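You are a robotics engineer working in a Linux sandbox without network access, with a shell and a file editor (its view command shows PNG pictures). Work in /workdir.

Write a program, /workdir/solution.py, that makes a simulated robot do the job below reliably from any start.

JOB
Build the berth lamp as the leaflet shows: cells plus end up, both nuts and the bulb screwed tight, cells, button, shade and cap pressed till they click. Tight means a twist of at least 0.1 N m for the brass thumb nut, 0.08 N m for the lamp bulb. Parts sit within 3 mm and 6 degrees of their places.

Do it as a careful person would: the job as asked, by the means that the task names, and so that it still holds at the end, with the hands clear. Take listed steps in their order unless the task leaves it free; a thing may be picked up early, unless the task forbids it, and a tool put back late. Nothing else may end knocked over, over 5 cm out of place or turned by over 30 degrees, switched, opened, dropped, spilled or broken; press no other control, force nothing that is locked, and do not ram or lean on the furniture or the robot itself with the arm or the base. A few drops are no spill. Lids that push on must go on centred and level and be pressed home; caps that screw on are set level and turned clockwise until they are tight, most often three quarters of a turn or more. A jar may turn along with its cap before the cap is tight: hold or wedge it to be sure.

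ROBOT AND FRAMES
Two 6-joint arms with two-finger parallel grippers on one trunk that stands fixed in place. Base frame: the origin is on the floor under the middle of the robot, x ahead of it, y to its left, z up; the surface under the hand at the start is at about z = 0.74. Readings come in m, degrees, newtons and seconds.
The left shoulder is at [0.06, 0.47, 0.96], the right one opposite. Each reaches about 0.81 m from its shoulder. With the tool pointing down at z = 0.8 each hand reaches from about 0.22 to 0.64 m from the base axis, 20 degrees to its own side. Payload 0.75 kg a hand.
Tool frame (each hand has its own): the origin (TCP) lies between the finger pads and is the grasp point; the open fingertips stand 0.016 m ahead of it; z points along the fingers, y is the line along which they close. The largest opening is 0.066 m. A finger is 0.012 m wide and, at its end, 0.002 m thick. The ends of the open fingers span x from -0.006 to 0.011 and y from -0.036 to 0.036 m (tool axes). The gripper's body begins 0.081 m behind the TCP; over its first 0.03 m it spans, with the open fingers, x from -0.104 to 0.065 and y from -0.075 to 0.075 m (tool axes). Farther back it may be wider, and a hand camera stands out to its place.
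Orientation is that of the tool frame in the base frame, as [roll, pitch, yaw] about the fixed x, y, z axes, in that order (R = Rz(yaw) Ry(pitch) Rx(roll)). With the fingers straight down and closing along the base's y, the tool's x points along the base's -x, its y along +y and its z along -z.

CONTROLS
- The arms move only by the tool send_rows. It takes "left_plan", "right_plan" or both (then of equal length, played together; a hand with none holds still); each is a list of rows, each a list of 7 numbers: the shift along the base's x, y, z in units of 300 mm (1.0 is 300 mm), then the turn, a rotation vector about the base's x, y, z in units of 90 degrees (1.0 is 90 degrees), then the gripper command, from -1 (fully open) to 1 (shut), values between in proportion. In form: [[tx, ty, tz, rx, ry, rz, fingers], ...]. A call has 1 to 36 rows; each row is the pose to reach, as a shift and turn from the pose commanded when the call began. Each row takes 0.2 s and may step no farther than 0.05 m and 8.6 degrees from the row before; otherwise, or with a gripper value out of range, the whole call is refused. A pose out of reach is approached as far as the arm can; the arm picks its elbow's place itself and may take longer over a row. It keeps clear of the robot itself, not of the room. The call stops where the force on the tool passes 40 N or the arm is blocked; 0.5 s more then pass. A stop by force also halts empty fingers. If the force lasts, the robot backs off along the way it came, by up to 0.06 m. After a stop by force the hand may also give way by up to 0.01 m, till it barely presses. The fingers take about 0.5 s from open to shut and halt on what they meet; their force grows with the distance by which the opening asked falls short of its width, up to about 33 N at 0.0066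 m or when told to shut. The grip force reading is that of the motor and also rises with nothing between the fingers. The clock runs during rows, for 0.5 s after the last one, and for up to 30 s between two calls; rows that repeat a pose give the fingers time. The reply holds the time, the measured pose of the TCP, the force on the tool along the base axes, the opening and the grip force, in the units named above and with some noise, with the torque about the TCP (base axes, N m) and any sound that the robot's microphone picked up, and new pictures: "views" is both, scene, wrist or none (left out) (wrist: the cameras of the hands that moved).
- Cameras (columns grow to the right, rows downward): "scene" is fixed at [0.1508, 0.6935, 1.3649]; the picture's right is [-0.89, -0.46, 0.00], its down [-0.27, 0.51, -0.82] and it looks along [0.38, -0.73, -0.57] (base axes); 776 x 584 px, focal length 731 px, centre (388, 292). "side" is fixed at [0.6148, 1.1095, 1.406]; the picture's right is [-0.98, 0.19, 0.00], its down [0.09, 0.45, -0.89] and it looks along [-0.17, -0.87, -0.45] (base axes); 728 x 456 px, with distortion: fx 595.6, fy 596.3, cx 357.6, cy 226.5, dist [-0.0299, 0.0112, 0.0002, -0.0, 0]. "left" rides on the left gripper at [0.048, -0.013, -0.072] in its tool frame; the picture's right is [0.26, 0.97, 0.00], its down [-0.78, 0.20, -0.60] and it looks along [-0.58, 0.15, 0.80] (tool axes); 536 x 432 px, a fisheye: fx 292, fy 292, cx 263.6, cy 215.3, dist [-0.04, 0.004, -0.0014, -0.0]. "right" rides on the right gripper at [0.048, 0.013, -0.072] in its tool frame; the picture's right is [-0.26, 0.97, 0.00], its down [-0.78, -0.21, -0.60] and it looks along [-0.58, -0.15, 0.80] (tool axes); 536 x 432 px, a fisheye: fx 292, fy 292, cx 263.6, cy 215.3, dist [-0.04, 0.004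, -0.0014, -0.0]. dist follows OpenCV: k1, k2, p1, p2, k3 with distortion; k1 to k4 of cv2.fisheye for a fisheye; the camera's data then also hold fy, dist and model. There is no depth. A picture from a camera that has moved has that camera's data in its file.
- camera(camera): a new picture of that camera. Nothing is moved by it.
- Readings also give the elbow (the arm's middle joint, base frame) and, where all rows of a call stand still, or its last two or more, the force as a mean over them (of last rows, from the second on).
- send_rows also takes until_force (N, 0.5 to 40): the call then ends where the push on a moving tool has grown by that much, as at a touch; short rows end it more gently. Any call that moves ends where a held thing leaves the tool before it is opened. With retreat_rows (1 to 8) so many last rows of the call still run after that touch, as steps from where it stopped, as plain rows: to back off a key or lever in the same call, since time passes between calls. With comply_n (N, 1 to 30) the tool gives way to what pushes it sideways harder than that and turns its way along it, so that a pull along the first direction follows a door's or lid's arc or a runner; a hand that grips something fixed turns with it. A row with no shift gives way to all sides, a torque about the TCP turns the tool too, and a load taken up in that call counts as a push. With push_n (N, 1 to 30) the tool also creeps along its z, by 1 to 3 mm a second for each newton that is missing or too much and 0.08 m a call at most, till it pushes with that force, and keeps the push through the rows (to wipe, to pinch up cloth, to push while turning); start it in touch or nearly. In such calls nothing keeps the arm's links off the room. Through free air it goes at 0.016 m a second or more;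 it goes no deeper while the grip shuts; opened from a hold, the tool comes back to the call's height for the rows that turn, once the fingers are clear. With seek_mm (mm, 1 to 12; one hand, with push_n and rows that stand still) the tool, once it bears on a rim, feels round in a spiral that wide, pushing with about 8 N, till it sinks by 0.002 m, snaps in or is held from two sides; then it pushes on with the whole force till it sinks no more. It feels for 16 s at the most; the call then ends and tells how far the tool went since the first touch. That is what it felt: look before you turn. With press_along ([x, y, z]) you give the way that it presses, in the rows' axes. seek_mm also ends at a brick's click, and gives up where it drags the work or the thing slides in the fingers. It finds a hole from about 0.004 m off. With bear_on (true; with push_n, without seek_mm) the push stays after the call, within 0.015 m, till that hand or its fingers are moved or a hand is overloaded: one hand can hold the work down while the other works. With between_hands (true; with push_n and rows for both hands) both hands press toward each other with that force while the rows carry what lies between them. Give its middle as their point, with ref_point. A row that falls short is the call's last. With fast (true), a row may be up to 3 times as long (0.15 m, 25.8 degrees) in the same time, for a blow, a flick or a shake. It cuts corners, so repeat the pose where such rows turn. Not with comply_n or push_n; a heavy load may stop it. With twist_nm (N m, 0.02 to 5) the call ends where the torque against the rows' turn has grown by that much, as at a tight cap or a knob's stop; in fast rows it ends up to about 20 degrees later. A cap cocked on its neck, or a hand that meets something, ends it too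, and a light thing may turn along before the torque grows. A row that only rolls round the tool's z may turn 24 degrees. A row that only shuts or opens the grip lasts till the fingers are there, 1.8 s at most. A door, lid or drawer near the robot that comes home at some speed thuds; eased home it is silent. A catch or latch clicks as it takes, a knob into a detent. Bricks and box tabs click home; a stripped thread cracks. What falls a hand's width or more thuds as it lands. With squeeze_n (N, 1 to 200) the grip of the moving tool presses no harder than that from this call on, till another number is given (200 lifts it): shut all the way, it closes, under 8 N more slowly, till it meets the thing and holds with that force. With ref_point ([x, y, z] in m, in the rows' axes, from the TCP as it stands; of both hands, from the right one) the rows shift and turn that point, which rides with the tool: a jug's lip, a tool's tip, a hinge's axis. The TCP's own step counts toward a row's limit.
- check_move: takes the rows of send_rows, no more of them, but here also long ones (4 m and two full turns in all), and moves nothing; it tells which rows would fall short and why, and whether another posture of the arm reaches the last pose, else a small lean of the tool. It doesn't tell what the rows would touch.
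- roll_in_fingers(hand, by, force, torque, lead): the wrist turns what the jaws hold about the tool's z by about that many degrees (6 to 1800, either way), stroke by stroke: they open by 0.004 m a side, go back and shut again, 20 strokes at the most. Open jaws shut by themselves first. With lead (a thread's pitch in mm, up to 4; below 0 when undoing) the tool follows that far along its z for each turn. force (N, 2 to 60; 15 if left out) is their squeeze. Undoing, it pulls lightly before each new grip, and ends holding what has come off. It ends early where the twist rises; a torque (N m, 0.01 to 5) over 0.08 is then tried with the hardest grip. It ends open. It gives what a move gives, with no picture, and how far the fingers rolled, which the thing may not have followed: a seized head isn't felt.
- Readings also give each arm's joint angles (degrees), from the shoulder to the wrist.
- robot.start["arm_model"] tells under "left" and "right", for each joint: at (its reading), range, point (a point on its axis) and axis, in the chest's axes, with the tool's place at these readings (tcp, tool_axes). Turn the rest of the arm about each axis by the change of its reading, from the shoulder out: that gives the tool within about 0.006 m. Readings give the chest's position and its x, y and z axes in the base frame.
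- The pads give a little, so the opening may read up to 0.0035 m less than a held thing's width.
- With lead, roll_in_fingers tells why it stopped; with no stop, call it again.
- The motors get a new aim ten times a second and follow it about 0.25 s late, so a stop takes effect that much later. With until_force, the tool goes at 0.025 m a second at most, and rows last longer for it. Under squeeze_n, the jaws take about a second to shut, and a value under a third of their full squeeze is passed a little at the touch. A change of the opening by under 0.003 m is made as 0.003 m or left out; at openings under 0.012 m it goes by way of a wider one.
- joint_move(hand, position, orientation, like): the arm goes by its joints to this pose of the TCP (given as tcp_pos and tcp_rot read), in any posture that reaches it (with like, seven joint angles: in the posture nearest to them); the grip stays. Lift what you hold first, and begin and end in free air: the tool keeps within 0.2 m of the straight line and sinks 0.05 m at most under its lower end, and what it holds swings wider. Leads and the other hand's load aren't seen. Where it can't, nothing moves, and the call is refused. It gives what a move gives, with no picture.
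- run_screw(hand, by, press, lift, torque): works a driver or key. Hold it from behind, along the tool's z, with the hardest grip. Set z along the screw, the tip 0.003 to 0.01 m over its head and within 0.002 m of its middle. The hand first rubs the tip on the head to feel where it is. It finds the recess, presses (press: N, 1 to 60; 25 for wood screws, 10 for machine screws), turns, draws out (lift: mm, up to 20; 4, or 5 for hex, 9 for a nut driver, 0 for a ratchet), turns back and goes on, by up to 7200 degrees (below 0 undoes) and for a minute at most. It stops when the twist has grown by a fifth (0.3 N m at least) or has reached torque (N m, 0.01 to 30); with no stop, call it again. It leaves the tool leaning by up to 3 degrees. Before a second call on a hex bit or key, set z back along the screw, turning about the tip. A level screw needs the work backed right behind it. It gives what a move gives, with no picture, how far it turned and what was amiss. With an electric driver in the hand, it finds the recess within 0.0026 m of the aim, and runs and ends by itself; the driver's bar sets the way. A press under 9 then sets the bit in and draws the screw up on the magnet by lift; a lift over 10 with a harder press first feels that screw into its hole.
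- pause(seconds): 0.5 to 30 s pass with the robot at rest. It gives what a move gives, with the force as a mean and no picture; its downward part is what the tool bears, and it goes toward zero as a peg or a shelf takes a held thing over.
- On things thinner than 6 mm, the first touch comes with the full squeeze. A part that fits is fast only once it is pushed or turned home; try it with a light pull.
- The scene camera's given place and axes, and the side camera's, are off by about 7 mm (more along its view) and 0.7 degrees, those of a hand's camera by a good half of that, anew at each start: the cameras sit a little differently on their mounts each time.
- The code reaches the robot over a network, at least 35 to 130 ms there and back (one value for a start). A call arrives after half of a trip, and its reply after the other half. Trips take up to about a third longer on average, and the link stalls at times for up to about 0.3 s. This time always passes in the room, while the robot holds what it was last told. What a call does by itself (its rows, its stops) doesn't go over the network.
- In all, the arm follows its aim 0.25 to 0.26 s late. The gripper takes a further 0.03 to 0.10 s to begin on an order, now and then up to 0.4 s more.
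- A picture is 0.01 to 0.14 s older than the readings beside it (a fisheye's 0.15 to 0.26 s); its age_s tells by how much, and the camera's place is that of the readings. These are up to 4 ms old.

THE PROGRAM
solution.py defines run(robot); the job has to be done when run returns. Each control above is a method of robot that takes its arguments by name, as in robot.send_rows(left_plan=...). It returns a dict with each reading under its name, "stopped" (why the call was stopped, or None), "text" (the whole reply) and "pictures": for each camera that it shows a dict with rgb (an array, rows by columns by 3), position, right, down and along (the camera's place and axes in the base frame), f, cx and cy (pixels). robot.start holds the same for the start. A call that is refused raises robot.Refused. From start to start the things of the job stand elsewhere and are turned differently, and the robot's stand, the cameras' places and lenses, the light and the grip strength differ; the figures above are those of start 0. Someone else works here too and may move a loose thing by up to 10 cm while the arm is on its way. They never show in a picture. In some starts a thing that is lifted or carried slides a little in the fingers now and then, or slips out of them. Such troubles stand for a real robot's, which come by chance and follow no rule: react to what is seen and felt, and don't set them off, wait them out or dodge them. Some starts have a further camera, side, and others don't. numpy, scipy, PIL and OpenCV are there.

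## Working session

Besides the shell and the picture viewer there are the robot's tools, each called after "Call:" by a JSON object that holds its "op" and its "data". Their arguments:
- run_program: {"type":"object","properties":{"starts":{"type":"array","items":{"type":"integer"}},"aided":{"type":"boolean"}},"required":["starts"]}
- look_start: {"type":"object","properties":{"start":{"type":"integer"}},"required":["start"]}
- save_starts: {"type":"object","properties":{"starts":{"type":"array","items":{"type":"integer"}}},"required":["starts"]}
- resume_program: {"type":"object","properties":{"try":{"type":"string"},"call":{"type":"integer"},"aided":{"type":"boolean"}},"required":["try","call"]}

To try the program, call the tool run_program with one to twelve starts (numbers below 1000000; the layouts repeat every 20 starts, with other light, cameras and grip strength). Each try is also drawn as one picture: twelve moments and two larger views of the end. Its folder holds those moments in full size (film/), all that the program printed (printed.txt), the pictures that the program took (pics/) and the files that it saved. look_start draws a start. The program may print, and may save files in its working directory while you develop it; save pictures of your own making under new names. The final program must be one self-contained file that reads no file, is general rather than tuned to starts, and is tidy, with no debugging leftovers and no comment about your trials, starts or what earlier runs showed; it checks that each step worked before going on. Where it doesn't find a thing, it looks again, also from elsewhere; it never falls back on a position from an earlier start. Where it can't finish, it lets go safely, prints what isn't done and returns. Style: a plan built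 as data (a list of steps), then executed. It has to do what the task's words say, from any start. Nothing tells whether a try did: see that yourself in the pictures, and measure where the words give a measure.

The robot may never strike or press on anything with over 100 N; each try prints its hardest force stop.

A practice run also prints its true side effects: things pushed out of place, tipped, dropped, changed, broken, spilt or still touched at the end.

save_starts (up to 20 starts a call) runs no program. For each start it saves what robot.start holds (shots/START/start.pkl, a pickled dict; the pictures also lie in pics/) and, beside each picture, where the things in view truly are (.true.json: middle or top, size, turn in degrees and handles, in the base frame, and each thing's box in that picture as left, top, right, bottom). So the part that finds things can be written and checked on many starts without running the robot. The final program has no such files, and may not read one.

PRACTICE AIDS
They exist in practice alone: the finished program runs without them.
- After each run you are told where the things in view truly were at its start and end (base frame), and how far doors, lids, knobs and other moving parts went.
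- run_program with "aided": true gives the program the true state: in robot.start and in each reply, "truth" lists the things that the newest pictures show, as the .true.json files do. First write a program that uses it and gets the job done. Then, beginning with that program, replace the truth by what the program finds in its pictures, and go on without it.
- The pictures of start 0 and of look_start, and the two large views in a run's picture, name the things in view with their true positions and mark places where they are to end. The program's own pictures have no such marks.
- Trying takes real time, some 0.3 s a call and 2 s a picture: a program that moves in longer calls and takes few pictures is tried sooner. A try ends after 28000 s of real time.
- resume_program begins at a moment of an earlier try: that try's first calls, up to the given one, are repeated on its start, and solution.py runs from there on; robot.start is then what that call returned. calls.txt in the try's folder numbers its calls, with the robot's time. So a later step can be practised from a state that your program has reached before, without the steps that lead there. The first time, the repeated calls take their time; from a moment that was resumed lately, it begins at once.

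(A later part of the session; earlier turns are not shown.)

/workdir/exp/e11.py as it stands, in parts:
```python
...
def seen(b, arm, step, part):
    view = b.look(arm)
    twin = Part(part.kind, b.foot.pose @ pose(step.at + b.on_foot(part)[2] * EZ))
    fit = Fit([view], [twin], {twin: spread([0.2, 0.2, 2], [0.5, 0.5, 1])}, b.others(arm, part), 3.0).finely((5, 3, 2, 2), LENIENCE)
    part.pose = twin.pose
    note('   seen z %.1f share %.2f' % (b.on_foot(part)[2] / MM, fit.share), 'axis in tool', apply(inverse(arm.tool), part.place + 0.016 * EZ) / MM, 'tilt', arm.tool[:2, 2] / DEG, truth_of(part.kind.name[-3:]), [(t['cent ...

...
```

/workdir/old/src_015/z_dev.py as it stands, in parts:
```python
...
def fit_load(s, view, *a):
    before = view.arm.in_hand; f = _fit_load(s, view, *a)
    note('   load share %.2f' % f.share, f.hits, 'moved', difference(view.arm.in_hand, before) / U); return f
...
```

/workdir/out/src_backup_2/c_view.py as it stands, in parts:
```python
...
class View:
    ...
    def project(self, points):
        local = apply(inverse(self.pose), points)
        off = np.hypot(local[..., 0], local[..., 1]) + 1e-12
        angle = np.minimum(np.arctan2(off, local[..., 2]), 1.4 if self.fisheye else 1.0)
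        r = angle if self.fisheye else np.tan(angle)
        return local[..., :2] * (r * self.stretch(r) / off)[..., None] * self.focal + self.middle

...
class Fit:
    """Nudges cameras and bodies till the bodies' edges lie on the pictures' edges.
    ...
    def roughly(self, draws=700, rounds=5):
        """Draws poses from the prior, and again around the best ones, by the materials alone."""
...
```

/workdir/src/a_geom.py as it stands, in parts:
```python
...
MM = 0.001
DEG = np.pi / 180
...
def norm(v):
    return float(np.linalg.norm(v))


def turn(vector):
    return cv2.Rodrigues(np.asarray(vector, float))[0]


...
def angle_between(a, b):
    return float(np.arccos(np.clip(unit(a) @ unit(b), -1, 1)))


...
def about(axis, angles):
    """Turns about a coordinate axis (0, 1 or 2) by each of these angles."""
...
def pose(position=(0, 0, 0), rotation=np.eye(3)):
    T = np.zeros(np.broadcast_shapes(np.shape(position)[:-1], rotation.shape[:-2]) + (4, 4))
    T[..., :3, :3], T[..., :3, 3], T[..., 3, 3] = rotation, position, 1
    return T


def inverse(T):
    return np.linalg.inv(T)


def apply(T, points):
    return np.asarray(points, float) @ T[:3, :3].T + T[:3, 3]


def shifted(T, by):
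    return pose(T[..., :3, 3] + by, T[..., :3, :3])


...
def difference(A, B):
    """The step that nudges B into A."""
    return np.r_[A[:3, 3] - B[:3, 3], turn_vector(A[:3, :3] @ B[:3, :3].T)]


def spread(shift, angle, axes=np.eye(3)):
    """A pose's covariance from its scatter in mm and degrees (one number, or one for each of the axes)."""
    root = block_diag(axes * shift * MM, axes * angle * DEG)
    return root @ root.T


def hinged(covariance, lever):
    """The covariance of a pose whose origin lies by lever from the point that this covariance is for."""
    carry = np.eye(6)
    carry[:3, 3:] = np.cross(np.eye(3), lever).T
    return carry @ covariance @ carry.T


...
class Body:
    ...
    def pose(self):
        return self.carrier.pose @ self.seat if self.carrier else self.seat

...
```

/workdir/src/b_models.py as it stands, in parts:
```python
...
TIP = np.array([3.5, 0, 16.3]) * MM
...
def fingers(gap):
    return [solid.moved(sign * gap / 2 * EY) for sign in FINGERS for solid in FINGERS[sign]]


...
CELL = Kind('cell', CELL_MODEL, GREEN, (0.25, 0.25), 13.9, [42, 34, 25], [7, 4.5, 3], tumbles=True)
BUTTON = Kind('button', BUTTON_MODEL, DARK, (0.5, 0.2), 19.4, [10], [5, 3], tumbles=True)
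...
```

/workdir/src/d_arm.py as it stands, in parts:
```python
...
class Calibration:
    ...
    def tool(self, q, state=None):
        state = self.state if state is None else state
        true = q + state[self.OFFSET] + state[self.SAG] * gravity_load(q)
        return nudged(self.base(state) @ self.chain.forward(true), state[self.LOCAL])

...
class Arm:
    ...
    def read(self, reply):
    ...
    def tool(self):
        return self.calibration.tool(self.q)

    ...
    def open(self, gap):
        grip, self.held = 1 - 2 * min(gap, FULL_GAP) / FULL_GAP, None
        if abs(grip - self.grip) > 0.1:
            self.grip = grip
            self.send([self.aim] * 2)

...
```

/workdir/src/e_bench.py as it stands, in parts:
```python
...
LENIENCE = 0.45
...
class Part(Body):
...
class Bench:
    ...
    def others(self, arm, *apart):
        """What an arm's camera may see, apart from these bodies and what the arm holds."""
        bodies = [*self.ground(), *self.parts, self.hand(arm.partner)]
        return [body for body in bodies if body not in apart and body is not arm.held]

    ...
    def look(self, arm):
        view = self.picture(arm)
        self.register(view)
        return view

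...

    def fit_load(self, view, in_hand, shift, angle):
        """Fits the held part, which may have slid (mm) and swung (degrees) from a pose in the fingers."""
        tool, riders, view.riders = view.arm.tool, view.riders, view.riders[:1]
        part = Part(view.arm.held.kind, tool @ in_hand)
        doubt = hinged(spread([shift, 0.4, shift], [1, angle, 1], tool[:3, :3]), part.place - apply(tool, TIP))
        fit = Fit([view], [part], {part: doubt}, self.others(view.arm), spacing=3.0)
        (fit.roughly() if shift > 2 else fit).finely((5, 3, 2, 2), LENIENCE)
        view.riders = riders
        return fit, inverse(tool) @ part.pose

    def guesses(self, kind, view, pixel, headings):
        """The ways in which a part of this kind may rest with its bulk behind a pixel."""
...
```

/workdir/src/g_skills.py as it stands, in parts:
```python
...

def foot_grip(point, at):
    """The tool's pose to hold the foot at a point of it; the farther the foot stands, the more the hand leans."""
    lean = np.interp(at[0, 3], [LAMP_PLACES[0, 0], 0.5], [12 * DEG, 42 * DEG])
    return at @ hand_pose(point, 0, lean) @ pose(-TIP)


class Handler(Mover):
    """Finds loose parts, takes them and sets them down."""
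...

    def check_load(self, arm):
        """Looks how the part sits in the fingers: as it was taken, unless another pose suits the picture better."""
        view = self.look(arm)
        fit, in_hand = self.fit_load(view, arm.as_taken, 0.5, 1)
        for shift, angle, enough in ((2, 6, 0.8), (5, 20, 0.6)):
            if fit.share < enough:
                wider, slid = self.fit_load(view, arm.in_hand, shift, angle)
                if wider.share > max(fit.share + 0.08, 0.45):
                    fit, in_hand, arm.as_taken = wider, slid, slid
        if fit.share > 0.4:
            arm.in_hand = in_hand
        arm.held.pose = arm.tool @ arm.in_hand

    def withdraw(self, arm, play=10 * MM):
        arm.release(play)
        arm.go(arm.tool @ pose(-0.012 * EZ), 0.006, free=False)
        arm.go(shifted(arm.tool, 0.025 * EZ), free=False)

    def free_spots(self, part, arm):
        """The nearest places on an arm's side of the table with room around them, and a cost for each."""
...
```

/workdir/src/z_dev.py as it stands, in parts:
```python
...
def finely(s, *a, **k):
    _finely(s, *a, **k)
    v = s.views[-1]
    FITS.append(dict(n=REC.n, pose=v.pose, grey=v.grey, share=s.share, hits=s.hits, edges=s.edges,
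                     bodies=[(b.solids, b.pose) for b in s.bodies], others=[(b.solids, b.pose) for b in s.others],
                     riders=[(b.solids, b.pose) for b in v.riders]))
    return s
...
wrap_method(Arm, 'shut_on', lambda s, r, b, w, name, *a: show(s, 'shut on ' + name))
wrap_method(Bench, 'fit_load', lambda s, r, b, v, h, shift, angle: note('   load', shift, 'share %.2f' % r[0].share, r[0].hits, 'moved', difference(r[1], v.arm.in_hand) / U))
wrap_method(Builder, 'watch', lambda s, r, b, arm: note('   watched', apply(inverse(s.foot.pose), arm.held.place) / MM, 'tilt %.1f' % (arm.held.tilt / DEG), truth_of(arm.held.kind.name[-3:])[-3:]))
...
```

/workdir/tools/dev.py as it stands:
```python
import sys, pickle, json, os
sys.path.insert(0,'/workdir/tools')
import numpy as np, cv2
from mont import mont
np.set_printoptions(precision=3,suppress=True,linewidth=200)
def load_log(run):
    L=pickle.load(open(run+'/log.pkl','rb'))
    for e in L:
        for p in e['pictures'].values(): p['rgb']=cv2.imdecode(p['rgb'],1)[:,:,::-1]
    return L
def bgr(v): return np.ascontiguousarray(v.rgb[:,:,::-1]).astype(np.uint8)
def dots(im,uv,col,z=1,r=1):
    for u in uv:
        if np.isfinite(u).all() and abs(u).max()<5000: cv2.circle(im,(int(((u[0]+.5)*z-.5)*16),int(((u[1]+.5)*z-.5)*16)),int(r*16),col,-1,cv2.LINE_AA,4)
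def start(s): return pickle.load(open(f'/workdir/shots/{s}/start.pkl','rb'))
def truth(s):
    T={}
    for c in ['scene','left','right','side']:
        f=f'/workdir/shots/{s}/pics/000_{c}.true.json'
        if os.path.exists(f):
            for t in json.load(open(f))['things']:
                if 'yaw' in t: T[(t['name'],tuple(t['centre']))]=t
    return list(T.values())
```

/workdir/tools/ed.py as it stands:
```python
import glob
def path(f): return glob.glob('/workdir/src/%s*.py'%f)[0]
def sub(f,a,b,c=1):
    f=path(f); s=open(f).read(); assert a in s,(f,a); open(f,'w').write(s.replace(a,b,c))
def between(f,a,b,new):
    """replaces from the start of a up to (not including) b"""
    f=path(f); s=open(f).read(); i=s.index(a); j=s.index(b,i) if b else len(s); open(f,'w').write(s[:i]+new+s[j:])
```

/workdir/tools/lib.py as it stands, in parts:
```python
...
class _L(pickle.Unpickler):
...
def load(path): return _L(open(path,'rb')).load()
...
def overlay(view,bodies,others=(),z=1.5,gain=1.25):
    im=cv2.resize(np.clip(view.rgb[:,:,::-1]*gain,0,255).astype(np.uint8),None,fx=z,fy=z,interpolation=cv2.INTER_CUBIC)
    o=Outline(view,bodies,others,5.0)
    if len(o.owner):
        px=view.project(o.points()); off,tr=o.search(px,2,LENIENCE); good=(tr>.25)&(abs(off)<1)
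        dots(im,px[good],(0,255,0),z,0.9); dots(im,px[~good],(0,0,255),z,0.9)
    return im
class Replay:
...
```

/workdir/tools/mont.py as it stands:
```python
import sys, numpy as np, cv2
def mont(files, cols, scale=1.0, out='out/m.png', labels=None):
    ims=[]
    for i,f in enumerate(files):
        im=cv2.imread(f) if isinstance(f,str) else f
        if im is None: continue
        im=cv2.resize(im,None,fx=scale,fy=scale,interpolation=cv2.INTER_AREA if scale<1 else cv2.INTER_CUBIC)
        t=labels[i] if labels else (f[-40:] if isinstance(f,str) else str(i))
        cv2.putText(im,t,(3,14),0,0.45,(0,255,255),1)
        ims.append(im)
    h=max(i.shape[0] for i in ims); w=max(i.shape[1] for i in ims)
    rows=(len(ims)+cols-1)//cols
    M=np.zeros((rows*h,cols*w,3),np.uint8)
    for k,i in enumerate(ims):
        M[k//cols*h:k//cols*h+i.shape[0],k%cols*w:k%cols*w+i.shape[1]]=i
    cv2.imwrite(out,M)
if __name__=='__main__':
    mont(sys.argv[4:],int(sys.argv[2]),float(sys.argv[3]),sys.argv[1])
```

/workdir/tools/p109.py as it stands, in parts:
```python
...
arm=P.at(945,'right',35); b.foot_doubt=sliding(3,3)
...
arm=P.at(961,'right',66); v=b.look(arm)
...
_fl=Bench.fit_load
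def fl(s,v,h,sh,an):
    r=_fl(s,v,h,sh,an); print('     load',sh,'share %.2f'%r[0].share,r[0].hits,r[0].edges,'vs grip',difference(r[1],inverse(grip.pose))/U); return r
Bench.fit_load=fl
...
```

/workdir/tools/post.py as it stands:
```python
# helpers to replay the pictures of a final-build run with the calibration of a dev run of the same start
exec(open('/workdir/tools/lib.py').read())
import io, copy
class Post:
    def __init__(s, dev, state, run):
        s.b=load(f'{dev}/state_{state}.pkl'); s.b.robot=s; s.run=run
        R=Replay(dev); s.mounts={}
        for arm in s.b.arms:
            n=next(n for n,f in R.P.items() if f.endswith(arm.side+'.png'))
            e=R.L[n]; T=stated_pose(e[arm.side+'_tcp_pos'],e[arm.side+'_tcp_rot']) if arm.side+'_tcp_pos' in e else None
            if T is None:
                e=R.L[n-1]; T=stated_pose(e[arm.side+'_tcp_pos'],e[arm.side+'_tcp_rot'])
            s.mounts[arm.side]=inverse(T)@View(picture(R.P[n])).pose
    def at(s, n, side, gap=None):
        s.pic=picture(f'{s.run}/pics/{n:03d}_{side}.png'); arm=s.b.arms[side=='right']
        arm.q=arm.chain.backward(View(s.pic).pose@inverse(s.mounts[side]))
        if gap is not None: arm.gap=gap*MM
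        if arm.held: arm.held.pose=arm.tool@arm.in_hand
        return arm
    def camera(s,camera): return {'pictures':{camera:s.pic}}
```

```bash
cd /workdir; cat > /tmp/e1.py <<'E'
exec(open('/workdir/tools/ed.py').read())
between('g','    def check_load(self, arm):','    def withdraw(','''    def check_load(self, arm):
        """Looks how the part sits in the fingers: as it was taken, unless another pose suits the picture better.

        Tells whether it was seen.
        """
        view, down = self.look(arm), -arm.tool[2, :3]
        fit, in_hand = self.fit_load(view, arm.as_taken, *FIRM)
        for enough, searches in ((0.8, NUDGES), (0.65, SLIDES)):
            if fit.share < enough:
                fits = [self.fit_load(view, shifted(arm.in_hand, drop * MM * down), *play) for drop, play in searches]
                wider, slid = max(fits, key=lambda found: found[0].hits.sum() * found[0].share)
                if wider.share > max(fit.share + 0.08, 0.45) and wider.hits.sum() > 1.1 * fit.hits.sum():
                    fit, in_hand, arm.as_taken = wider, slid, slid
        if fit.share > 0.4:
            arm.in_hand = in_hand
        arm.held.pose = arm.tool @ arm.in_hand
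        return fit.share > 0.4

''')
sub('g','''

def foot_grip(''','''FIRM = (0.5, 1, 1)
NUDGES = [(0, (2, 6, 1))]
SLIDES = [(0, (5, 20, 1)), (0, (5, 20, 4)), *itertools.product((-8, -4, 4, 7, 10, 13), ((2, 6, 4), (2.5, 6, 4)))]


def foot_grip(''')
sub('e','''    def fit_load(self, view, in_hand, shift, angle):
        """Fits the held part, which may have slid (mm) and swung (degrees) from a pose in the fingers."""''','''    def fit_load(self, view, in_hand, shift, swing, tip):
        """Fits the held part, which may have slid (mm), swung and tipped (degrees) from a pose in the fingers."""''')
sub('e','[1, angle, 1]','[tip, swing, 1]')
E
python /tmp/e1.py; sed -i 's/lambda s, r, b, v, h, shift, angle: note/lambda s, r, b, v, h, shift, *a: note/' src/z_dev.py
cat > tools/slidetest.py <<'E'
# the believed in-hand pose is set off as if the part had slid; how often does check_load find the truth again?
exec(open('/workdir/tools/lib.py').read())
import io, collections
def old_check(self, arm):
    view = self.look(arm)
    fit, in_hand = self.fit_load(view, arm.as_taken, 0.5, 1, 1)
    for shift, angle, enough in ((2, 6, 0.8), (5, 20, 0.6)):
        if fit.share < enough:
            wider, slid = self.fit_load(view, arm.in_hand, shift, angle, 1)
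            if wider.share > max(fit.share + 0.08, 0.45):
                fit, in_hand, arm.as_taken = wider, slid, slid
    if fit.share > 0.4: arm.in_hand = in_hand
    return fit.share > 0.4
rng=np.random.default_rng(0); res=collections.defaultdict(list)
for run in sys.argv[1:]:
    K=load(run+'/looks.pkl'); R=Replay(run); seen=collections.Counter()
    for n in sorted(K):
        b=_L(io.BytesIO(K[n][0])).load(); b.robot=R; R.n=n; arm=b.arms[K[n][1]=='right']
        if not arm.held or rng.random()>0.3: continue
        kind=arm.held.kind
        v=b.look(arm); f,true=b.fit_load(v,arm.as_taken,0.5,1,1)
        if f.share<0.55: continue
        b.look=lambda a:v
        down=-arm.tool[2,:3]
        for case in ('none','slide','swing'):
            drop=0 if case=='none' else rng.uniform(3,min(11,kind.height/MM/2.5)) if case=='slide' else rng.uniform(0,3)
            sw=rng.normal(0,2) if case=='slide' else rng.choice([-1,1])*rng.uniform(6,20) if case=='swing' else 0
            tip=rng.normal(0,2) if case=='slide' and kind is CELL else 0
            H=pose(TIP,turn(np.array([tip,sw,0])*DEG))@pose(-TIP)
            wrong=H@shifted(true,-drop*MM*down); out=[]
            for check in (old_check,Handler.check_load):
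                arm.in_hand=arm.as_taken=wrong; ok=check(b,arm); e=difference(arm.in_hand,true)/U
                out.append(norm(e[:3])<2.5 and angle_between(arm.in_hand[:3,2],true[:3,2])<4*DEG)
            res[kind.name,case].append(out)
for k in sorted(res): print(k,len(res[k]),np.mean(res[k],0).round(2))
E
export OPENBLAS_NUM_THREADS=1; (python tools/slidetest.py runs/030_start{64,67,69,73} runs/034_start107 > out/s1.txt &  python tools/slidetest.py runs/030_start{74,77,88,90} runs/034_start109 > out/s2.txt; wait); paste out/s1.txt out/s2.txt | column -t -s$'\t'; python tools/p107.py 138 141 143 147 181 | grep -v "  load"; python tools/p109.py | grep watched
```

```text
0.8101109741060419 [0.33 0.01 0.74] -0.4148813869641552
0.8091133004926109 [0.33 0.01 0.74] -0.4296839696846659
[0.46 0.18 0.78]
True [0.46 0.18 0.78]
138bash: column: command not found
Traceback (most recent call last):
  File "/workdir/tools/p107.py", line 19, in <module>
    Handler.check_load(b,arm)
    ~~~~~~~~~~~~~~~~~~^^^^^^^
  File "<string>", line 1874, in check_load
TypeError: fl() takes 5 positional arguments but 6 were given
Traceback (most recent call last):
  File "/workdir/tools/p109.py", line 18, in <module>
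    Handler.check_load(b,arm)
    ~~~~~~~~~~~~~~~~~~^^^^^^^
  File "<string>", line 1874, in check_load
TypeError: fl() takes 5 positional arguments but 6 were given
```

```bash
cd /workdir; export OPENBLAS_NUM_THREADS=1; paste out/s1.txt out/s2.txt; sed -i 's/def fl(s,v,h,sh,an):/def fl(s,v,h,sh,*an):/; s/r=_fl(s,v,h,sh,an)/r=_fl(s,v,h,sh,*an)/' tools/p107.py tools/p109.py; python tools/p107.py 138 141 143 147 181 | grep -v "  load"; python tools/p109.py | grep watched
```

```text
('button', 'none') 9 [1. 1.]	('button', 'none') 9 [1. 1.]
('button', 'slide') 9 [0.78 0.89]	('button', 'slide') 9 [0.89 1.  ]
('button', 'swing') 9 [0.33 0.44]	('button', 'swing') 9 [0.44 0.44]
('cell', 'none') 29 [1. 1.]	('cell', 'none') 36 [1.   0.97]
('cell', 'slide') 29 [0.34 0.9 ]	('cell', 'slide') 36 [0.47 0.86]
('cell', 'swing') 29 [0.38 0.41]	('cell', 'swing') 36 [0.5  0.58]
('contact plate', 'none') 11 [1. 1.]	('contact plate', 'none') 10 [1. 1.]
('contact plate', 'slide') 11 [1. 1.]	('contact plate', 'slide') 10 [1. 1.]
('contact plate', 'swing') 11 [1. 1.]	('contact plate', 'swing') 10 [1. 1.]
('lamp bulb', 'none') 15 [0.93 0.93]	('lamp bulb', 'none') 11 [1. 1.]
('lamp bulb', 'slide') 15 [0.87 0.93]	('lamp bulb', 'slide') 11 [0.82 1.  ]
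('lamp bulb', 'swing') 15 [0.67 0.67]	('lamp bulb', 'swing') 11 [0.73 0.82]
('lamp shade', 'none') 7 [1. 1.]	('lamp shade', 'none') 4 [1. 1.]
('lamp shade', 'slide') 7 [1. 1.]	('lamp shade', 'slide') 4 [1. 1.]
('lamp shade', 'swing') 7 [0.29 0.71]	('lamp shade', 'swing') 4 [0.5  0.75]
('shade cap', 'none') 9 [1. 1.]	('shade cap', 'none') 6 [1. 1.]
('shade cap', 'slide') 9 [1. 1.]	('shade cap', 'slide') 6 [1. 1.]
('shade cap', 'swing') 9 [1. 1.]	('shade cap', 'swing') 6 [0.83 0.83]
('thumb nut', 'none') 16 [1. 1.]	('thumb nut', 'none') 19 [1. 1.]
('thumb nut', 'slide') 16 [1. 1.]	('thumb nut', 'slide') 19 [0.89 1.  ]
('thumb nut', 'swing') 16 [0.88 0.94]	('thumb nut', 'swing') 19 [0.95 0.95]
0.8101109741060419 [0.33 0.01 0.74] -0.4148813869641552
0.8091133004926109 [0.33 0.01 0.74] -0.4296839696846659
[0.46 0.18 0.78]
True [0.46 0.18 0.78]
138
   watched [130.72 173.17  25.43] tilt 2.4 tip z [130.69 177.38  73.12]
141
   watched [ 0.49  2.31 27.01] tilt 3.1 tip z [-2.55 -0.57 74.61]
143
   watched [ 1.19  1.58 24.71] tilt 4.4 tip z [-0.06 -1.73 72.17]
147
   watched [-0.16  1.44 18.61] tilt 4.4 tip z [-0.97 -1.47 66.08]
181
   watched [-0.01  1.74  9.74] tilt 4.2 tip z [-0.82 -0.66 57.23]
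   watched [  51.89 -150.1    26.75] tilt 3.3 tip z [  53.95 -151.18   34.19]
   watched [-77.92   3.17  44.56] tilt 3.3 tip z [-75.5    2.86  51.95]
   watched [-77.34  -1.24  34.38] tilt 4.5 tip z [-74.53  -1.37  40.87]
   watched [-75.94   0.77  32.83] tilt 4.3 tip z [-73.19   0.54  39.3 ]
   watched [-76.26   0.5   25.94] tilt 4.8 tip z [-73.45   0.3   32.39]
```

```bash
cd /workdir; cat > /tmp/e2.py <<'E'
exec(open('/workdir/tools/ed.py').read())
between('g','    def check_load(self, arm):','    def withdraw(','''    def check_load(self, arm):
        """Looks how the part sits in the fingers: as it was taken, unless another pose suits the picture much better.

        Tells whether it was seen.
        """
        view = self.look(arm)
        fit, in_hand = self.fit_load(view, arm.as_taken, 0.5, 1)
        for enough, gain, search in ((0.8, 1.1, lambda: self.fit_load(view, arm.in_hand, 2, 6)),
                                     (0.65, 1.25, lambda: self.fit_slid_load(view))):
            if fit.share < enough:
                wider, slid = search()
                if wider.share > max(fit.share + 0.08, 0.45) and wider.hits.sum() > gain * fit.hits.sum():
                    fit, in_hand, arm.as_taken = wider, slid, slid
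        if fit.share > 0.4:
            arm.in_hand = in_hand
        arm.held.pose = arm.tool @ arm.in_hand
        return fit.share > 0.4

''')
between('g','FIRM = (','''

def foot_grip(''','')
between('e','    def fit_load(self,','    def guesses(','''    def fit_load(self, view, in_hand, shift, swing, tip=1):
        """Fits the held part, which may have slid (mm), swung and tipped (degrees) from a pose in the fingers."""
        tool, riders, view.riders = view.arm.tool, view.riders, view.riders[:1]
        part = Part(view.arm.held.kind, tool @ in_hand)
        doubt = hinged(spread([shift, 0.4, shift], [tip, swing, 1], tool[:3, :3]), part.place - apply(tool, TIP))
        fit = Fit([view], [part], {part: doubt}, self.others(view.arm), spacing=3.0)
        (fit.roughly() if shift > 2 else fit).finely((5, 3, 2, 2), LENIENCE)
        view.riders = riders
        return fit, inverse(tool) @ part.pose

    def fit_slid_load(self, view):
        """Fits the held part from many poses, as though it had slid along the vertical and swung between the pads."""
        in_hand, up = view.arm.in_hand, view.arm.tool[2, :3]
        starts = [pose(TIP, about(1, swing * DEG)) @ shifted(in_hand, rise * MM * up - TIP)
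                  for rise in range(-12, 7, 3) for swing in range(-18, 19, 6)]
        fits = [self.fit_load(view, in_hand, 5, 20), *(self.fit_load(view, start, 1, 3, 4) for start in starts)]
        merit = lambda found: found[0].hits.sum() * found[0].share - norm(difference(found[1], in_hand)[:3]) / MM / 2
        return max(fits, key=merit)

''')
E
python /tmp/e2.py; sed -i 's/b.fit_load(v,arm.as_taken,0.5,1,1)/b.fit_load(v,arm.as_taken,0.5,1)/; s/for check in (old_check,Handler.check_load)/for check in (Handler.check_load,)/' tools/slidetest.py; grep -n -B3 -A3 "^def foot_grip" src/g_skills.py
export OPENBLAS_NUM_THREADS=1; time (python tools/slidetest.py runs/030_start{64,67,69,73} runs/034_start107 > out/s1.txt &  python tools/slidetest.py runs/030_start{74,77,88,90} runs/034_start109 > out/s2.txt; wait); paste out/s1.txt out/s2.txt; python tools/p107.py 138 141 143 147 181 | grep -v "  load"; python tools/p109.py | grep watched
```

```text
9-          (0.08, -0.25), (-0.25, 0.22), (-0.25, -0.22), (0.06, 0.04), (0.06, -0.04), (-0.25, 0.42), (-0.25, -0.42)]
10-
11-
12:def foot_grip(point, at):
13-    """The tool's pose to hold the foot at a point of it; the farther the foot stands, the more the hand leans."""
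14-    lean = np.interp(at[0, 3], [LAMP_PLACES[0, 0], 0.5], [12 * DEG, 42 * DEG])
15-    return at @ hand_pose(point, 0, lean) @ pose(-TIP)
('button', 'none') 9 [1.]	('button', 'none') 9 [1.]
('button', 'slide') 9 [0.67]	('button', 'slide') 9 [0.56]
('button', 'swing') 9 [0.56]	('button', 'swing') 9 [0.22]
('cell', 'none') 29 [1.]	('cell', 'none') 36 [1.]
('cell', 'slide') 29 [0.9]	('cell', 'slide') 36 [0.89]
('cell', 'swing') 29 [0.86]	('cell', 'swing') 36 [0.89]
('contact plate', 'none') 11 [1.]	('contact plate', 'none') 10 [1.]
('contact plate', 'slide') 11 [1.]	('contact plate', 'slide') 10 [1.]
('contact plate', 'swing') 11 [1.]	('contact plate', 'swing') 10 [1.]
('lamp bulb', 'none') 15 [0.93]	('lamp bulb', 'none') 11 [1.]
('lamp bulb', 'slide') 15 [0.93]	('lamp bulb', 'slide') 11 [1.]
('lamp bulb', 'swing') 15 [0.93]	('lamp bulb', 'swing') 11 [1.]
('lamp shade', 'none') 7 [1.]	('lamp shade', 'none') 4 [1.]
('lamp shade', 'slide') 7 [1.]	('lamp shade', 'slide') 4 [1.]
('lamp shade', 'swing') 7 [1.]	('lamp shade', 'swing') 4 [1.]
('shade cap', 'none') 9 [1.]	('shade cap', 'none') 6 [1.]
('shade cap', 'slide') 9 [1.]	('shade cap', 'slide') 6 [1.]
('shade cap', 'swing') 9 [1.]	('shade cap', 'swing') 6 [1.]
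('thumb nut', 'none') 16 [1.]	('thumb nut', 'none') 19 [1.]
('thumb nut', 'slide') 16 [1.]	('thumb nut', 'slide') 19 [0.95]
('thumb nut', 'swing') 16 [1.]	('thumb nut', 'swing') 19 [0.95]
0.8101109741060419 [0.33 0.01 0.74] -0.4148813869641552
0.8091133004926109 [0.33 0.01 0.74] -0.4296839696846659
[0.46 0.18 0.78]
True [0.46 0.18 0.78]
138
   watched [130.75 173.55  26.48] tilt 2.2 tip z [130.69 177.38  73.12]
141
   watched [ 0.18  2.27 28.02] tilt 3.1 tip z [-2.55 -0.56 74.6 ]
143
   watched [ 0.99  1.51 25.71] tilt 4.3 tip z [-0.06 -1.73 72.16]
147
   watched [-0.36  1.42 19.63] tilt 4.3 tip z [-0.97 -1.46 66.08]
181
   watched [-0.14  1.78 10.78] tilt 4.0 tip z [-0.82 -0.64 57.23]
   watched [  51.8  -150.03   26.7 ] tilt 2.4 tip z [  53.95 -151.18   34.19]
   watched [-78.01   3.25  44.6 ] tilt 2.8 tip z [-75.5    2.86  51.95]
   watched [-77.63  -1.06  33.77] tilt 3.5 tip z [-74.53  -1.37  40.87]
   watched [-76.24   0.94  32.2 ] tilt 3.4 tip z [-73.19   0.54  39.3 ]
   watched [-76.6    0.68  25.32] tilt 3.8 tip z [-73.45   0.3   32.39]
real	2m48.764s
user	5m28.900s
sys	0m0.216s
```

```bash
cd /workdir; cat > tools/btn2.py <<'E'
exec(open('/workdir/tools/lib.py').read())
import io
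ims=[];lab=[]
for run in sys.argv[1:]:
    K=load(run+'/looks.pkl'); R=Replay(run); c=0
    for n in sorted(K):
        b=_L(io.BytesIO(K[n][0])).load(); b.robot=R; R.n=n; arm=b.arms[K[n][1]=='right']
        if not arm.held or arm.held.kind is not BUTTON or arm.held.tilt>0.3: continue
        c+=1
        if c!=2: continue
        v=b.look(arm); f,h=b.fit_load(v,arm.as_taken,0.5,1); arm.held.pose=arm.tool@h; v.riders=v.riders[:1]
        v.rgb=255*(v.rgb/255)**0.5
        x,y=(v.project(arm.held.middle)*4).astype(int)
        ims.append(overlay(v,[arm.held],b.others(arm),4,1.1)[y-190:y+190,x-190:x+190]); lab.append('%s %d %.2f'%(run[-7:],n,f.share))
        break
mont(ims,4,1.0,'out/m.png',lab)
E
export OPENBLAS_NUM_THREADS=1; python tools/btn2.py runs/030_start{64,67,69,73,74,77,83,88,90,95} runs/034*
```

```text
(no output)
```

View /workdir/out/m.png

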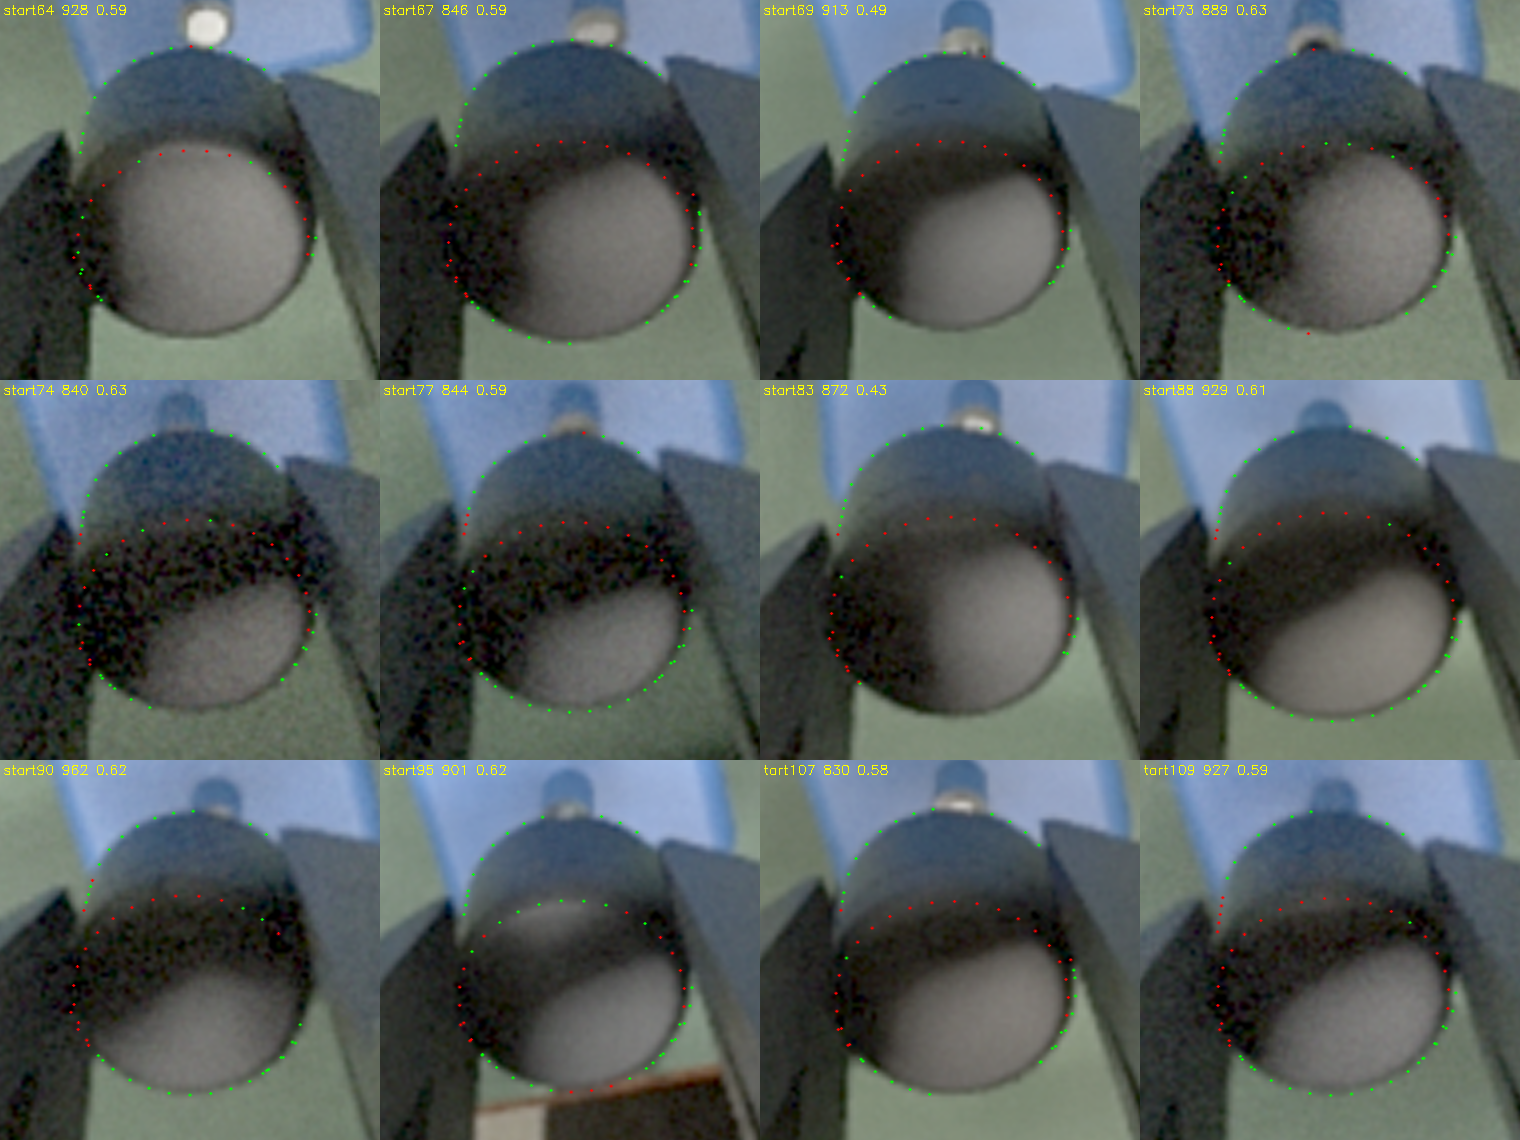

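```bash
cd /workdir && ls src tools && wc -l src/* && cat tools/build.sh && cat src/g_skills.py
```

```text
src:
a_geom.py
b_models.py
c_view.py
d_arm.py
e_bench.py
f_plan.py
g_skills.py
h_main.py
palette.py
z_dev.py

tools:
an1.py
an10.py
an11.py
an12.py
an13.py
an14.py
an2.py
an3.py
an4.py
an5.py
an6.py
an7.py
an8.py
an9.py
brass.py
btn.py
btn2.py
build.sh
bundle.py
cands.py
cands10.py
cands11.py
cands2.py
cands3.py
cands4.py
cands5.py
cands6.py
cands7.py
cands8.py
cands9.py
cellcol.py
closeups.py
crop.py
det.py
det0.py
det1.py
dev.py
ed.py
fake.py
fake_hooks.py
far.py
fits.py
fits2.py
fk1.py
flip.py
idn.py
kin0.py
lib.py
load1.py
loads.py
miss.py
mont.py
mounts.py
nut2.py
odds.py
ortho.py
own.py
own2.py
p107.py
p107b.py
p109.py
pal.py
pal1.py
pal2.py
pal3.py
pal4.py
ph2.py
phant.py
post.py
putcost.py
qs.py
reach.py
reall.py
relook.py
reseq.py
score.sh
shade1.py
shape.py
slidetest.py
sur.py
sur2.py
sur3.py
sur4.py
t1.py
tips.py
track.py
tune.py
txt.py
zm.py
zoom.py
   338 src/a_geom.py
   113 src/b_models.py
   279 src/c_view.py
   377 src/d_arm.py
   396 src/e_bench.py
   227 src/f_plan.py
   259 src/g_skills.py
   271 src/h_main.py
    24 src/palette.py
   179 src/z_dev.py
  2463 total
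#!/bin/bash
# build.sh            -> final program ; build.sh dev [exp.py] -> with the dev harness
cd /workdir
F="src/a_geom.py src/b_models.py src/palette.py src/c_view.py src/d_arm.py src/e_bench.py $(ls src/[f-y]_*.py 2>/dev/null)"
if [ "$1" = dev ]; then cat $F src/z_dev.py $2 > solution.py; else cat $F > solution.py; fi
python -c "import ast;ast.parse(open('solution.py').read())"


# ---------------------------------------------------------------- handling loose parts

HOLDER, TAB, TAB_WIDTH = np.array([0, 0, 22.6]) * MM, np.array([-68, 0, 8]) * MM, 35 * MM
LAMP_PLACES = np.array([(0.333, y, TABLE_Z) for y in np.arange(-0.015, 0.04, 0.002)])
SPOTS = np.array([(x, y, TABLE_Z) for x in (0.28, 0.32, 0.36) for y in np.arange(0.15, 0.37, 0.035)])
SURVEY = [(-0.08, 0.18), (-0.08, -0.18), (-0.17, 0.05), (-0.17, -0.05), (-0.1, 0.33), (-0.1, -0.33), (0.08, 0.25),
          (0.08, -0.25), (-0.25, 0.22), (-0.25, -0.22), (0.06, 0.04), (0.06, -0.04), (-0.25, 0.42), (-0.25, -0.42)]


def foot_grip(point, at):
    """The tool's pose to hold the foot at a point of it; the farther the foot stands, the more the hand leans."""
    lean = np.interp(at[0, 3], [LAMP_PLACES[0, 0], 0.5], [12 * DEG, 42 * DEG])
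    return at @ hand_pose(point, 0, lean) @ pose(-TIP)


class Handler(Mover):
    """Finds loose parts, takes them and sets them down."""

    def __init__(self, robot):
        super().__init__(robot)
        self.upset = False

    def arm_for(self, point):
        return self.arms[int(point[1] < 0)]

    def get_ready(self):
        """Finds the board with the first camera that shows it, then the hands' cameras, then the parts."""
        for camera in ('scene', 'side', 'left', 'right'):
            if not self.board and camera in self.robot.start['pictures']:
                self.find_board(View(self.robot.camera(camera=camera)['pictures'][camera]))
        self.stand_clear()
        if not self.board:
            raise Failed('the parts board was not found')
        for arm in self.arms:
            self.find_mount(arm)
        for k, target in enumerate(SURVEY):
            if k < 4 or self.missing():
                self.survey(self.board.place + [*target, 0])

    def survey(self, point):
        """Looks over the table around a point."""
        arm = self.arm_for(point)
        self.travel(arm, self.viewpoint(arm, point, (-0.17, 0, 0.15), allowed=lambda poses: poses[:, 2, 3] > 0.92))
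        arm.open(FULL_GAP)
        self.take_stock(self.look(arm))

    def take_stock(self, view):
        self.check_known(view)
        self.find_missing(view)

    def find(self, kind):
        """A loose part of this kind, looked at closely."""
        targets = [self.board.place + [*target, 0] for target in SURVEY]
        for _ in range(len(SURVEY) + 6):
            parts = [part for part in self.loose() if part.kind is kind]
            if parts:
                part = min(parts, key=lambda part: (part.tilt > 0.3, norm(part.place - self.foot.place)))
                if self.inspect(part):
                    return part
                targets.insert(0, part.place)
            if targets:
                self.survey(targets.pop(0))
        raise Failed(f'no {kind.name} was found')

    def inspect(self, part):
        """Looks closely at a part, if need be from a second side. Tells whether it is there, and else forgets it."""
        arm, kind = self.arm_for(part.middle), part.kind
        along = None if np.sin(part.tilt) < 0.7 else part.pose[:3, 2]
        if along is not None and kind in (CELL, BULB):
            along = np.cross(EZ, along)
        self.park(arm.partner)
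        for _ in range(2):
            self.travel(arm, self.viewpoint(arm, part.middle, (0, 0, 0.05 + kind.reach), along))
            arm.open(FULL_GAP)
            view = self.look(arm)
            if kind is FOOT and view.shows_lamp:
                return True
            self.touched(3 * (kind is FOOT))
            found = self.identify(kind, Evidence(view, self.others(arm, part)), view.project(part.heart), part)
            if found:
                part.move_to(found.pose)
                part.seen_from = found.seen_from
                break
            self.vain.append(arm.tool)
        else:
            self.parts.remove(part)
        self.take_stock(view)
        return part in self.parts

    def best_move(self, part, grips, goals):
        """The cost, the grip, the tool's pose and the arm for taking a part to one of that arm's goals."""
        arms = [arm for arm in self.arms if part.middle[1] * arm.outward > -0.12]
        return min(((*self.plan_move(arm, part, grips, *goals(arm)), arm) for arm in arms), key=lambda move: move[0])

    def pick(self, arm, part, grip, take):
        """Takes a part, and lifts it a little."""
        self.vain.append(take)
        if part.kind.is_round:
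            part.pose = take @ inverse(grip.pose)
        hold = inverse(part.pose) @ take
        top = apply(part.pose, part.kind.skin)[:, 2].max()
        along_fingers = EZ - take[2, 1] * take[:3, 1]
        above = along_fingers / along_fingers[2] * max(top - apply(take, TIP)[2] + 0.012, 0.025)
        self.travel(arm, shifted(take, above))
        arm.open(grip.opening)
        if not self.confirm(part, self.look(arm)):
            raise Failed(f'the {part.kind.name} is no longer where it was')
        arm.go(shifted(part.pose @ hold, above))
        arm.land(part.pose @ hold, TIP, 1.0, 2.0)
        if (apply(arm.tool, TIP) - apply(part.pose @ hold, TIP))[2] > 5 * MM:
            raise Failed(f'the hand met something above the {part.kind.name}')
        arm.shut_on(grip.width, part.kind.name)
        arm.hold(part)
        arm.go(shifted(arm.tool, 0.03 * EZ), 0.006, free=False)
        self.check_load(arm)
        self.vain.pop()

    def check_load(self, arm):
        """Looks how the part sits in the fingers: as it was taken, unless another pose suits the picture much better.

        Tells whether it was seen.
        """
        view = self.look(arm)
        fit, in_hand = self.fit_load(view, arm.as_taken, 0.5, 1)
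        for enough, gain, search in ((0.8, 1.1, lambda: self.fit_load(view, arm.in_hand, 2, 6)),
                                     (0.65, 1.25, lambda: self.fit_slid_load(view))):
            if fit.share < enough:
                wider, slid = search()
                if wider.share > max(fit.share + 0.08, 0.45) and wider.hits.sum() > gain * fit.hits.sum():
                    fit, in_hand, arm.as_taken = wider, slid, slid
        if fit.share > 0.4:
            arm.in_hand = in_hand
        arm.held.pose = arm.tool @ arm.in_hand
        return fit.share > 0.4

    def withdraw(self, arm, play=10 * MM):
        arm.release(play)
        arm.go(arm.tool @ pose(-0.012 * EZ), 0.006, free=False)
        arm.go(shifted(arm.tool, 0.025 * EZ), free=False)

    def free_spots(self, part, arm):
        """The nearest places on an arm's side of the table with room around them, and a cost for each."""
        spots, others = SPOTS * [1, arm.outward, 1], [other for other in self.parts if other is not part]
        gaps = np.min([np.linalg.norm((spots - other.middle)[:, :2], axis=1) - other.kind.reach for other in others], 0)
        costs = 4 * np.linalg.norm(spots - part.middle, axis=1) + 4 * np.abs(SPOTS[:, 1] - 0.22)
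        costs += (np.minimum(gaps - part.kind.reach - 0.04, 0) / 0.015) ** 2
        best = np.argsort(costs)[:4]
        return spots[best], costs[best]

    def resting_places(self, part, arm):
        """Poses on the table that bring a part nearer to standing within an arm's easy reach, and a cost for each."""
        kind, goals, costs = part.kind, [], []
        for spot, cost in zip(*self.free_spots(part, arm)):
            outward = azimuth(spot - arm.chain.shoulder)
            goals += list(spun(kind.resting(np.eye(3), *spot), 12))
            costs += [cost] * 12
            for way in (np.arange(-2, 3) * 40 * DEG if kind.tumbles and part.tilt > 1 else []):
                goals += list(spun(kind.resting(about(2, outward + way) @ about(1, np.pi / 2), *spot), 4))
                costs += [cost + 8 + abs(way)] * 4
        return np.array(goals), np.array(costs)

    def stage(self, part):
        """Stands a part on a free place within easy reach, or lays it so that the next grip can."""
        grips = grips_of(part.kind, 175 if part.kind.tumbles else 45)
        cost, grip, take, arm = self.best_move(part, grips, functools.partial(self.resting_places, part))
        if cost > 60:
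            raise Failed(f'there is no room to take the {part.kind.name}')
        self.pick(arm, part, grip, take)
        self.set_down(arm)

    def set_down(self, arm):
        """Sets the part in hand on a free place; where it cannot be made to rest there, as it lies in the fingers."""
        part = arm.held
        goals, costs = self.resting_places(part, arm)
        as_held = [part.kind.resting(spin @ part.pose[:3, :3], *spot) for spot in self.free_spots(part, arm)[0]
                   for spin in about(2, np.arange(12) * 30 * DEG)]
        goal = self.plan_put(arm, np.vstack([goals, as_held]), np.r_[costs, np.full(len(as_held), 80)])
        self.travel(arm, shifted(goal, 0.02 * EZ) @ inverse(arm.in_hand))
        self.check_load(arm)
        arm.land(shifted(goal, -2 * MM * EZ) @ inverse(arm.in_hand), arm.in_hand[:3, 3], 3.0, 1.5, 7 * MM)
        part.pose, part.seen_from = shifted(goal, (part.place - goal[:3, 3]) * [1, 1, 0]), np.inf
        self.withdraw(arm, 14 * MM)

    def recover(self):
        """After a mishap, sets down a loose part that the hand holds, or else draws the hand back as far as it can."""
        if self.upset:
            arm = self.busy
            self.touched(1.5)
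            with contextlib.suppress(Failed):
                self.park(arm.partner)
            if arm.held and not arm.held.carrier:
                self.set_down(arm)
            else:
                arm.release()
                with contextlib.suppress(Failed):
                    arm.regain_aim()
                    self.withdraw(arm)
            self.upset = False

    def lamp_place(self):
        """Where the left elbow is as much bent over the right post as the right one is over the bulb."""
        elbows = [arm.posture(hand_pose(LAMP_PLACES + offset))[:, 2]
                  for arm, offset in zip(self.arms, ([0, -0.04, 0.095], [0, 0, 0.115]))]
        return LAMP_PLACES[np.minimum(*elbows).argmax()]

    def in_the_way(self, part, place):
        """Whether a part lies near the foot's way to a place."""
        way = np.linspace(self.foot.place, place - 0.048 * EX, 20)
        return np.linalg.norm((way - part.middle)[:, :2], axis=1).min() < 0.08 + part.kind.reach

    def fetch_foot(self):
        """Brings the heavy foot to where both hands reach it from above; by its tab while its holder is too far."""
        foot, place = self.find(FOOT), self.lamp_place()
        for _ in range(12):
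            part = next((part for part in self.loose() if part.kind.tumbles and self.in_the_way(part, place)), None)
            if part and self.inspect(part) and self.in_the_way(part, place):
                self.stage(part)
        if min(strain(arm.posture(foot_grip(HOLDER, foot.pose))) for arm in self.arms) > 0.7:
            self.draw_foot(TAB, TAB_WIDTH, foot.place - 0.06 * EX)
        self.draw_foot(HOLDER, FOOT.width, place)

    def draw_foot(self, point, width, place):
        """Grips the foot at a point of it, slides it to a place and looks whether it is there."""
        foot, grasp = self.foot, functools.partial(foot_grip, point)
        arm = min(self.arms, key=lambda arm: strain(arm.posture(grasp(foot.pose))))
        self.travel(arm, shifted(grasp(foot.pose), 0.065 * EZ))
        arm.open(width + 10 * MM)
        for height in (0.03, 0.012):
            if not self.look(arm).shows_lamp:
                raise Failed('the lamp foot is no longer where it was')
            arm.go(shifted(grasp(foot.pose), height * EZ))
        arm.land(grasp(foot.pose), TIP, 1.5, 2.0)
        arm.shut_on(width, FOOT.name)
        self.slide_foot(arm, place - 6 * MM * EX, grasp)
        self.withdraw(arm)
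        arm.go(shifted(arm.tool, 0.04 * EZ))
        if not self.look(arm).shows_lamp or norm((foot.place - place)[:2]) > 0.014:
            raise Failed('the lamp foot did not come along')

    def slide_foot(self, arm, place, grasp):
        """Slides the gripped foot to a place, pulling as hard as it takes."""
        pull, self.foot_doubt = 3.0, sliding(5, 5)
        where = lambda: apply(arm.tool, TIP) - apply(grasp(pose()), TIP)
        for _ in range(25):
            here = where()
            way = (place - here) * [1, 1, 0]
            self.foot.pose = pose(np.r_[here[:2], self.floor(here)])
            if norm(way) < 0.007 or arm.gap < FOOT.width / 2:
                break
            step = unit(way) * min(norm(way), 0.02)
            there = np.r_[(here + step)[:2], self.floor(here + step + 0.03 * EX)]
            more = arm.exerting(pull * unit(way) + 2 * EZ, TIP)
            aims = [aim + more for aim in arm.aims(arm.line(grasp(pose(there)), 0.005))[0]]
            arm.send(aims + aims[-1:])
            gained = (where() - here) @ unit(way)
            pull = np.clip(pull + (norm(step) - gained) / (4 * MM), 0, 18)
        arm.follow([arm.q], free=False)
```

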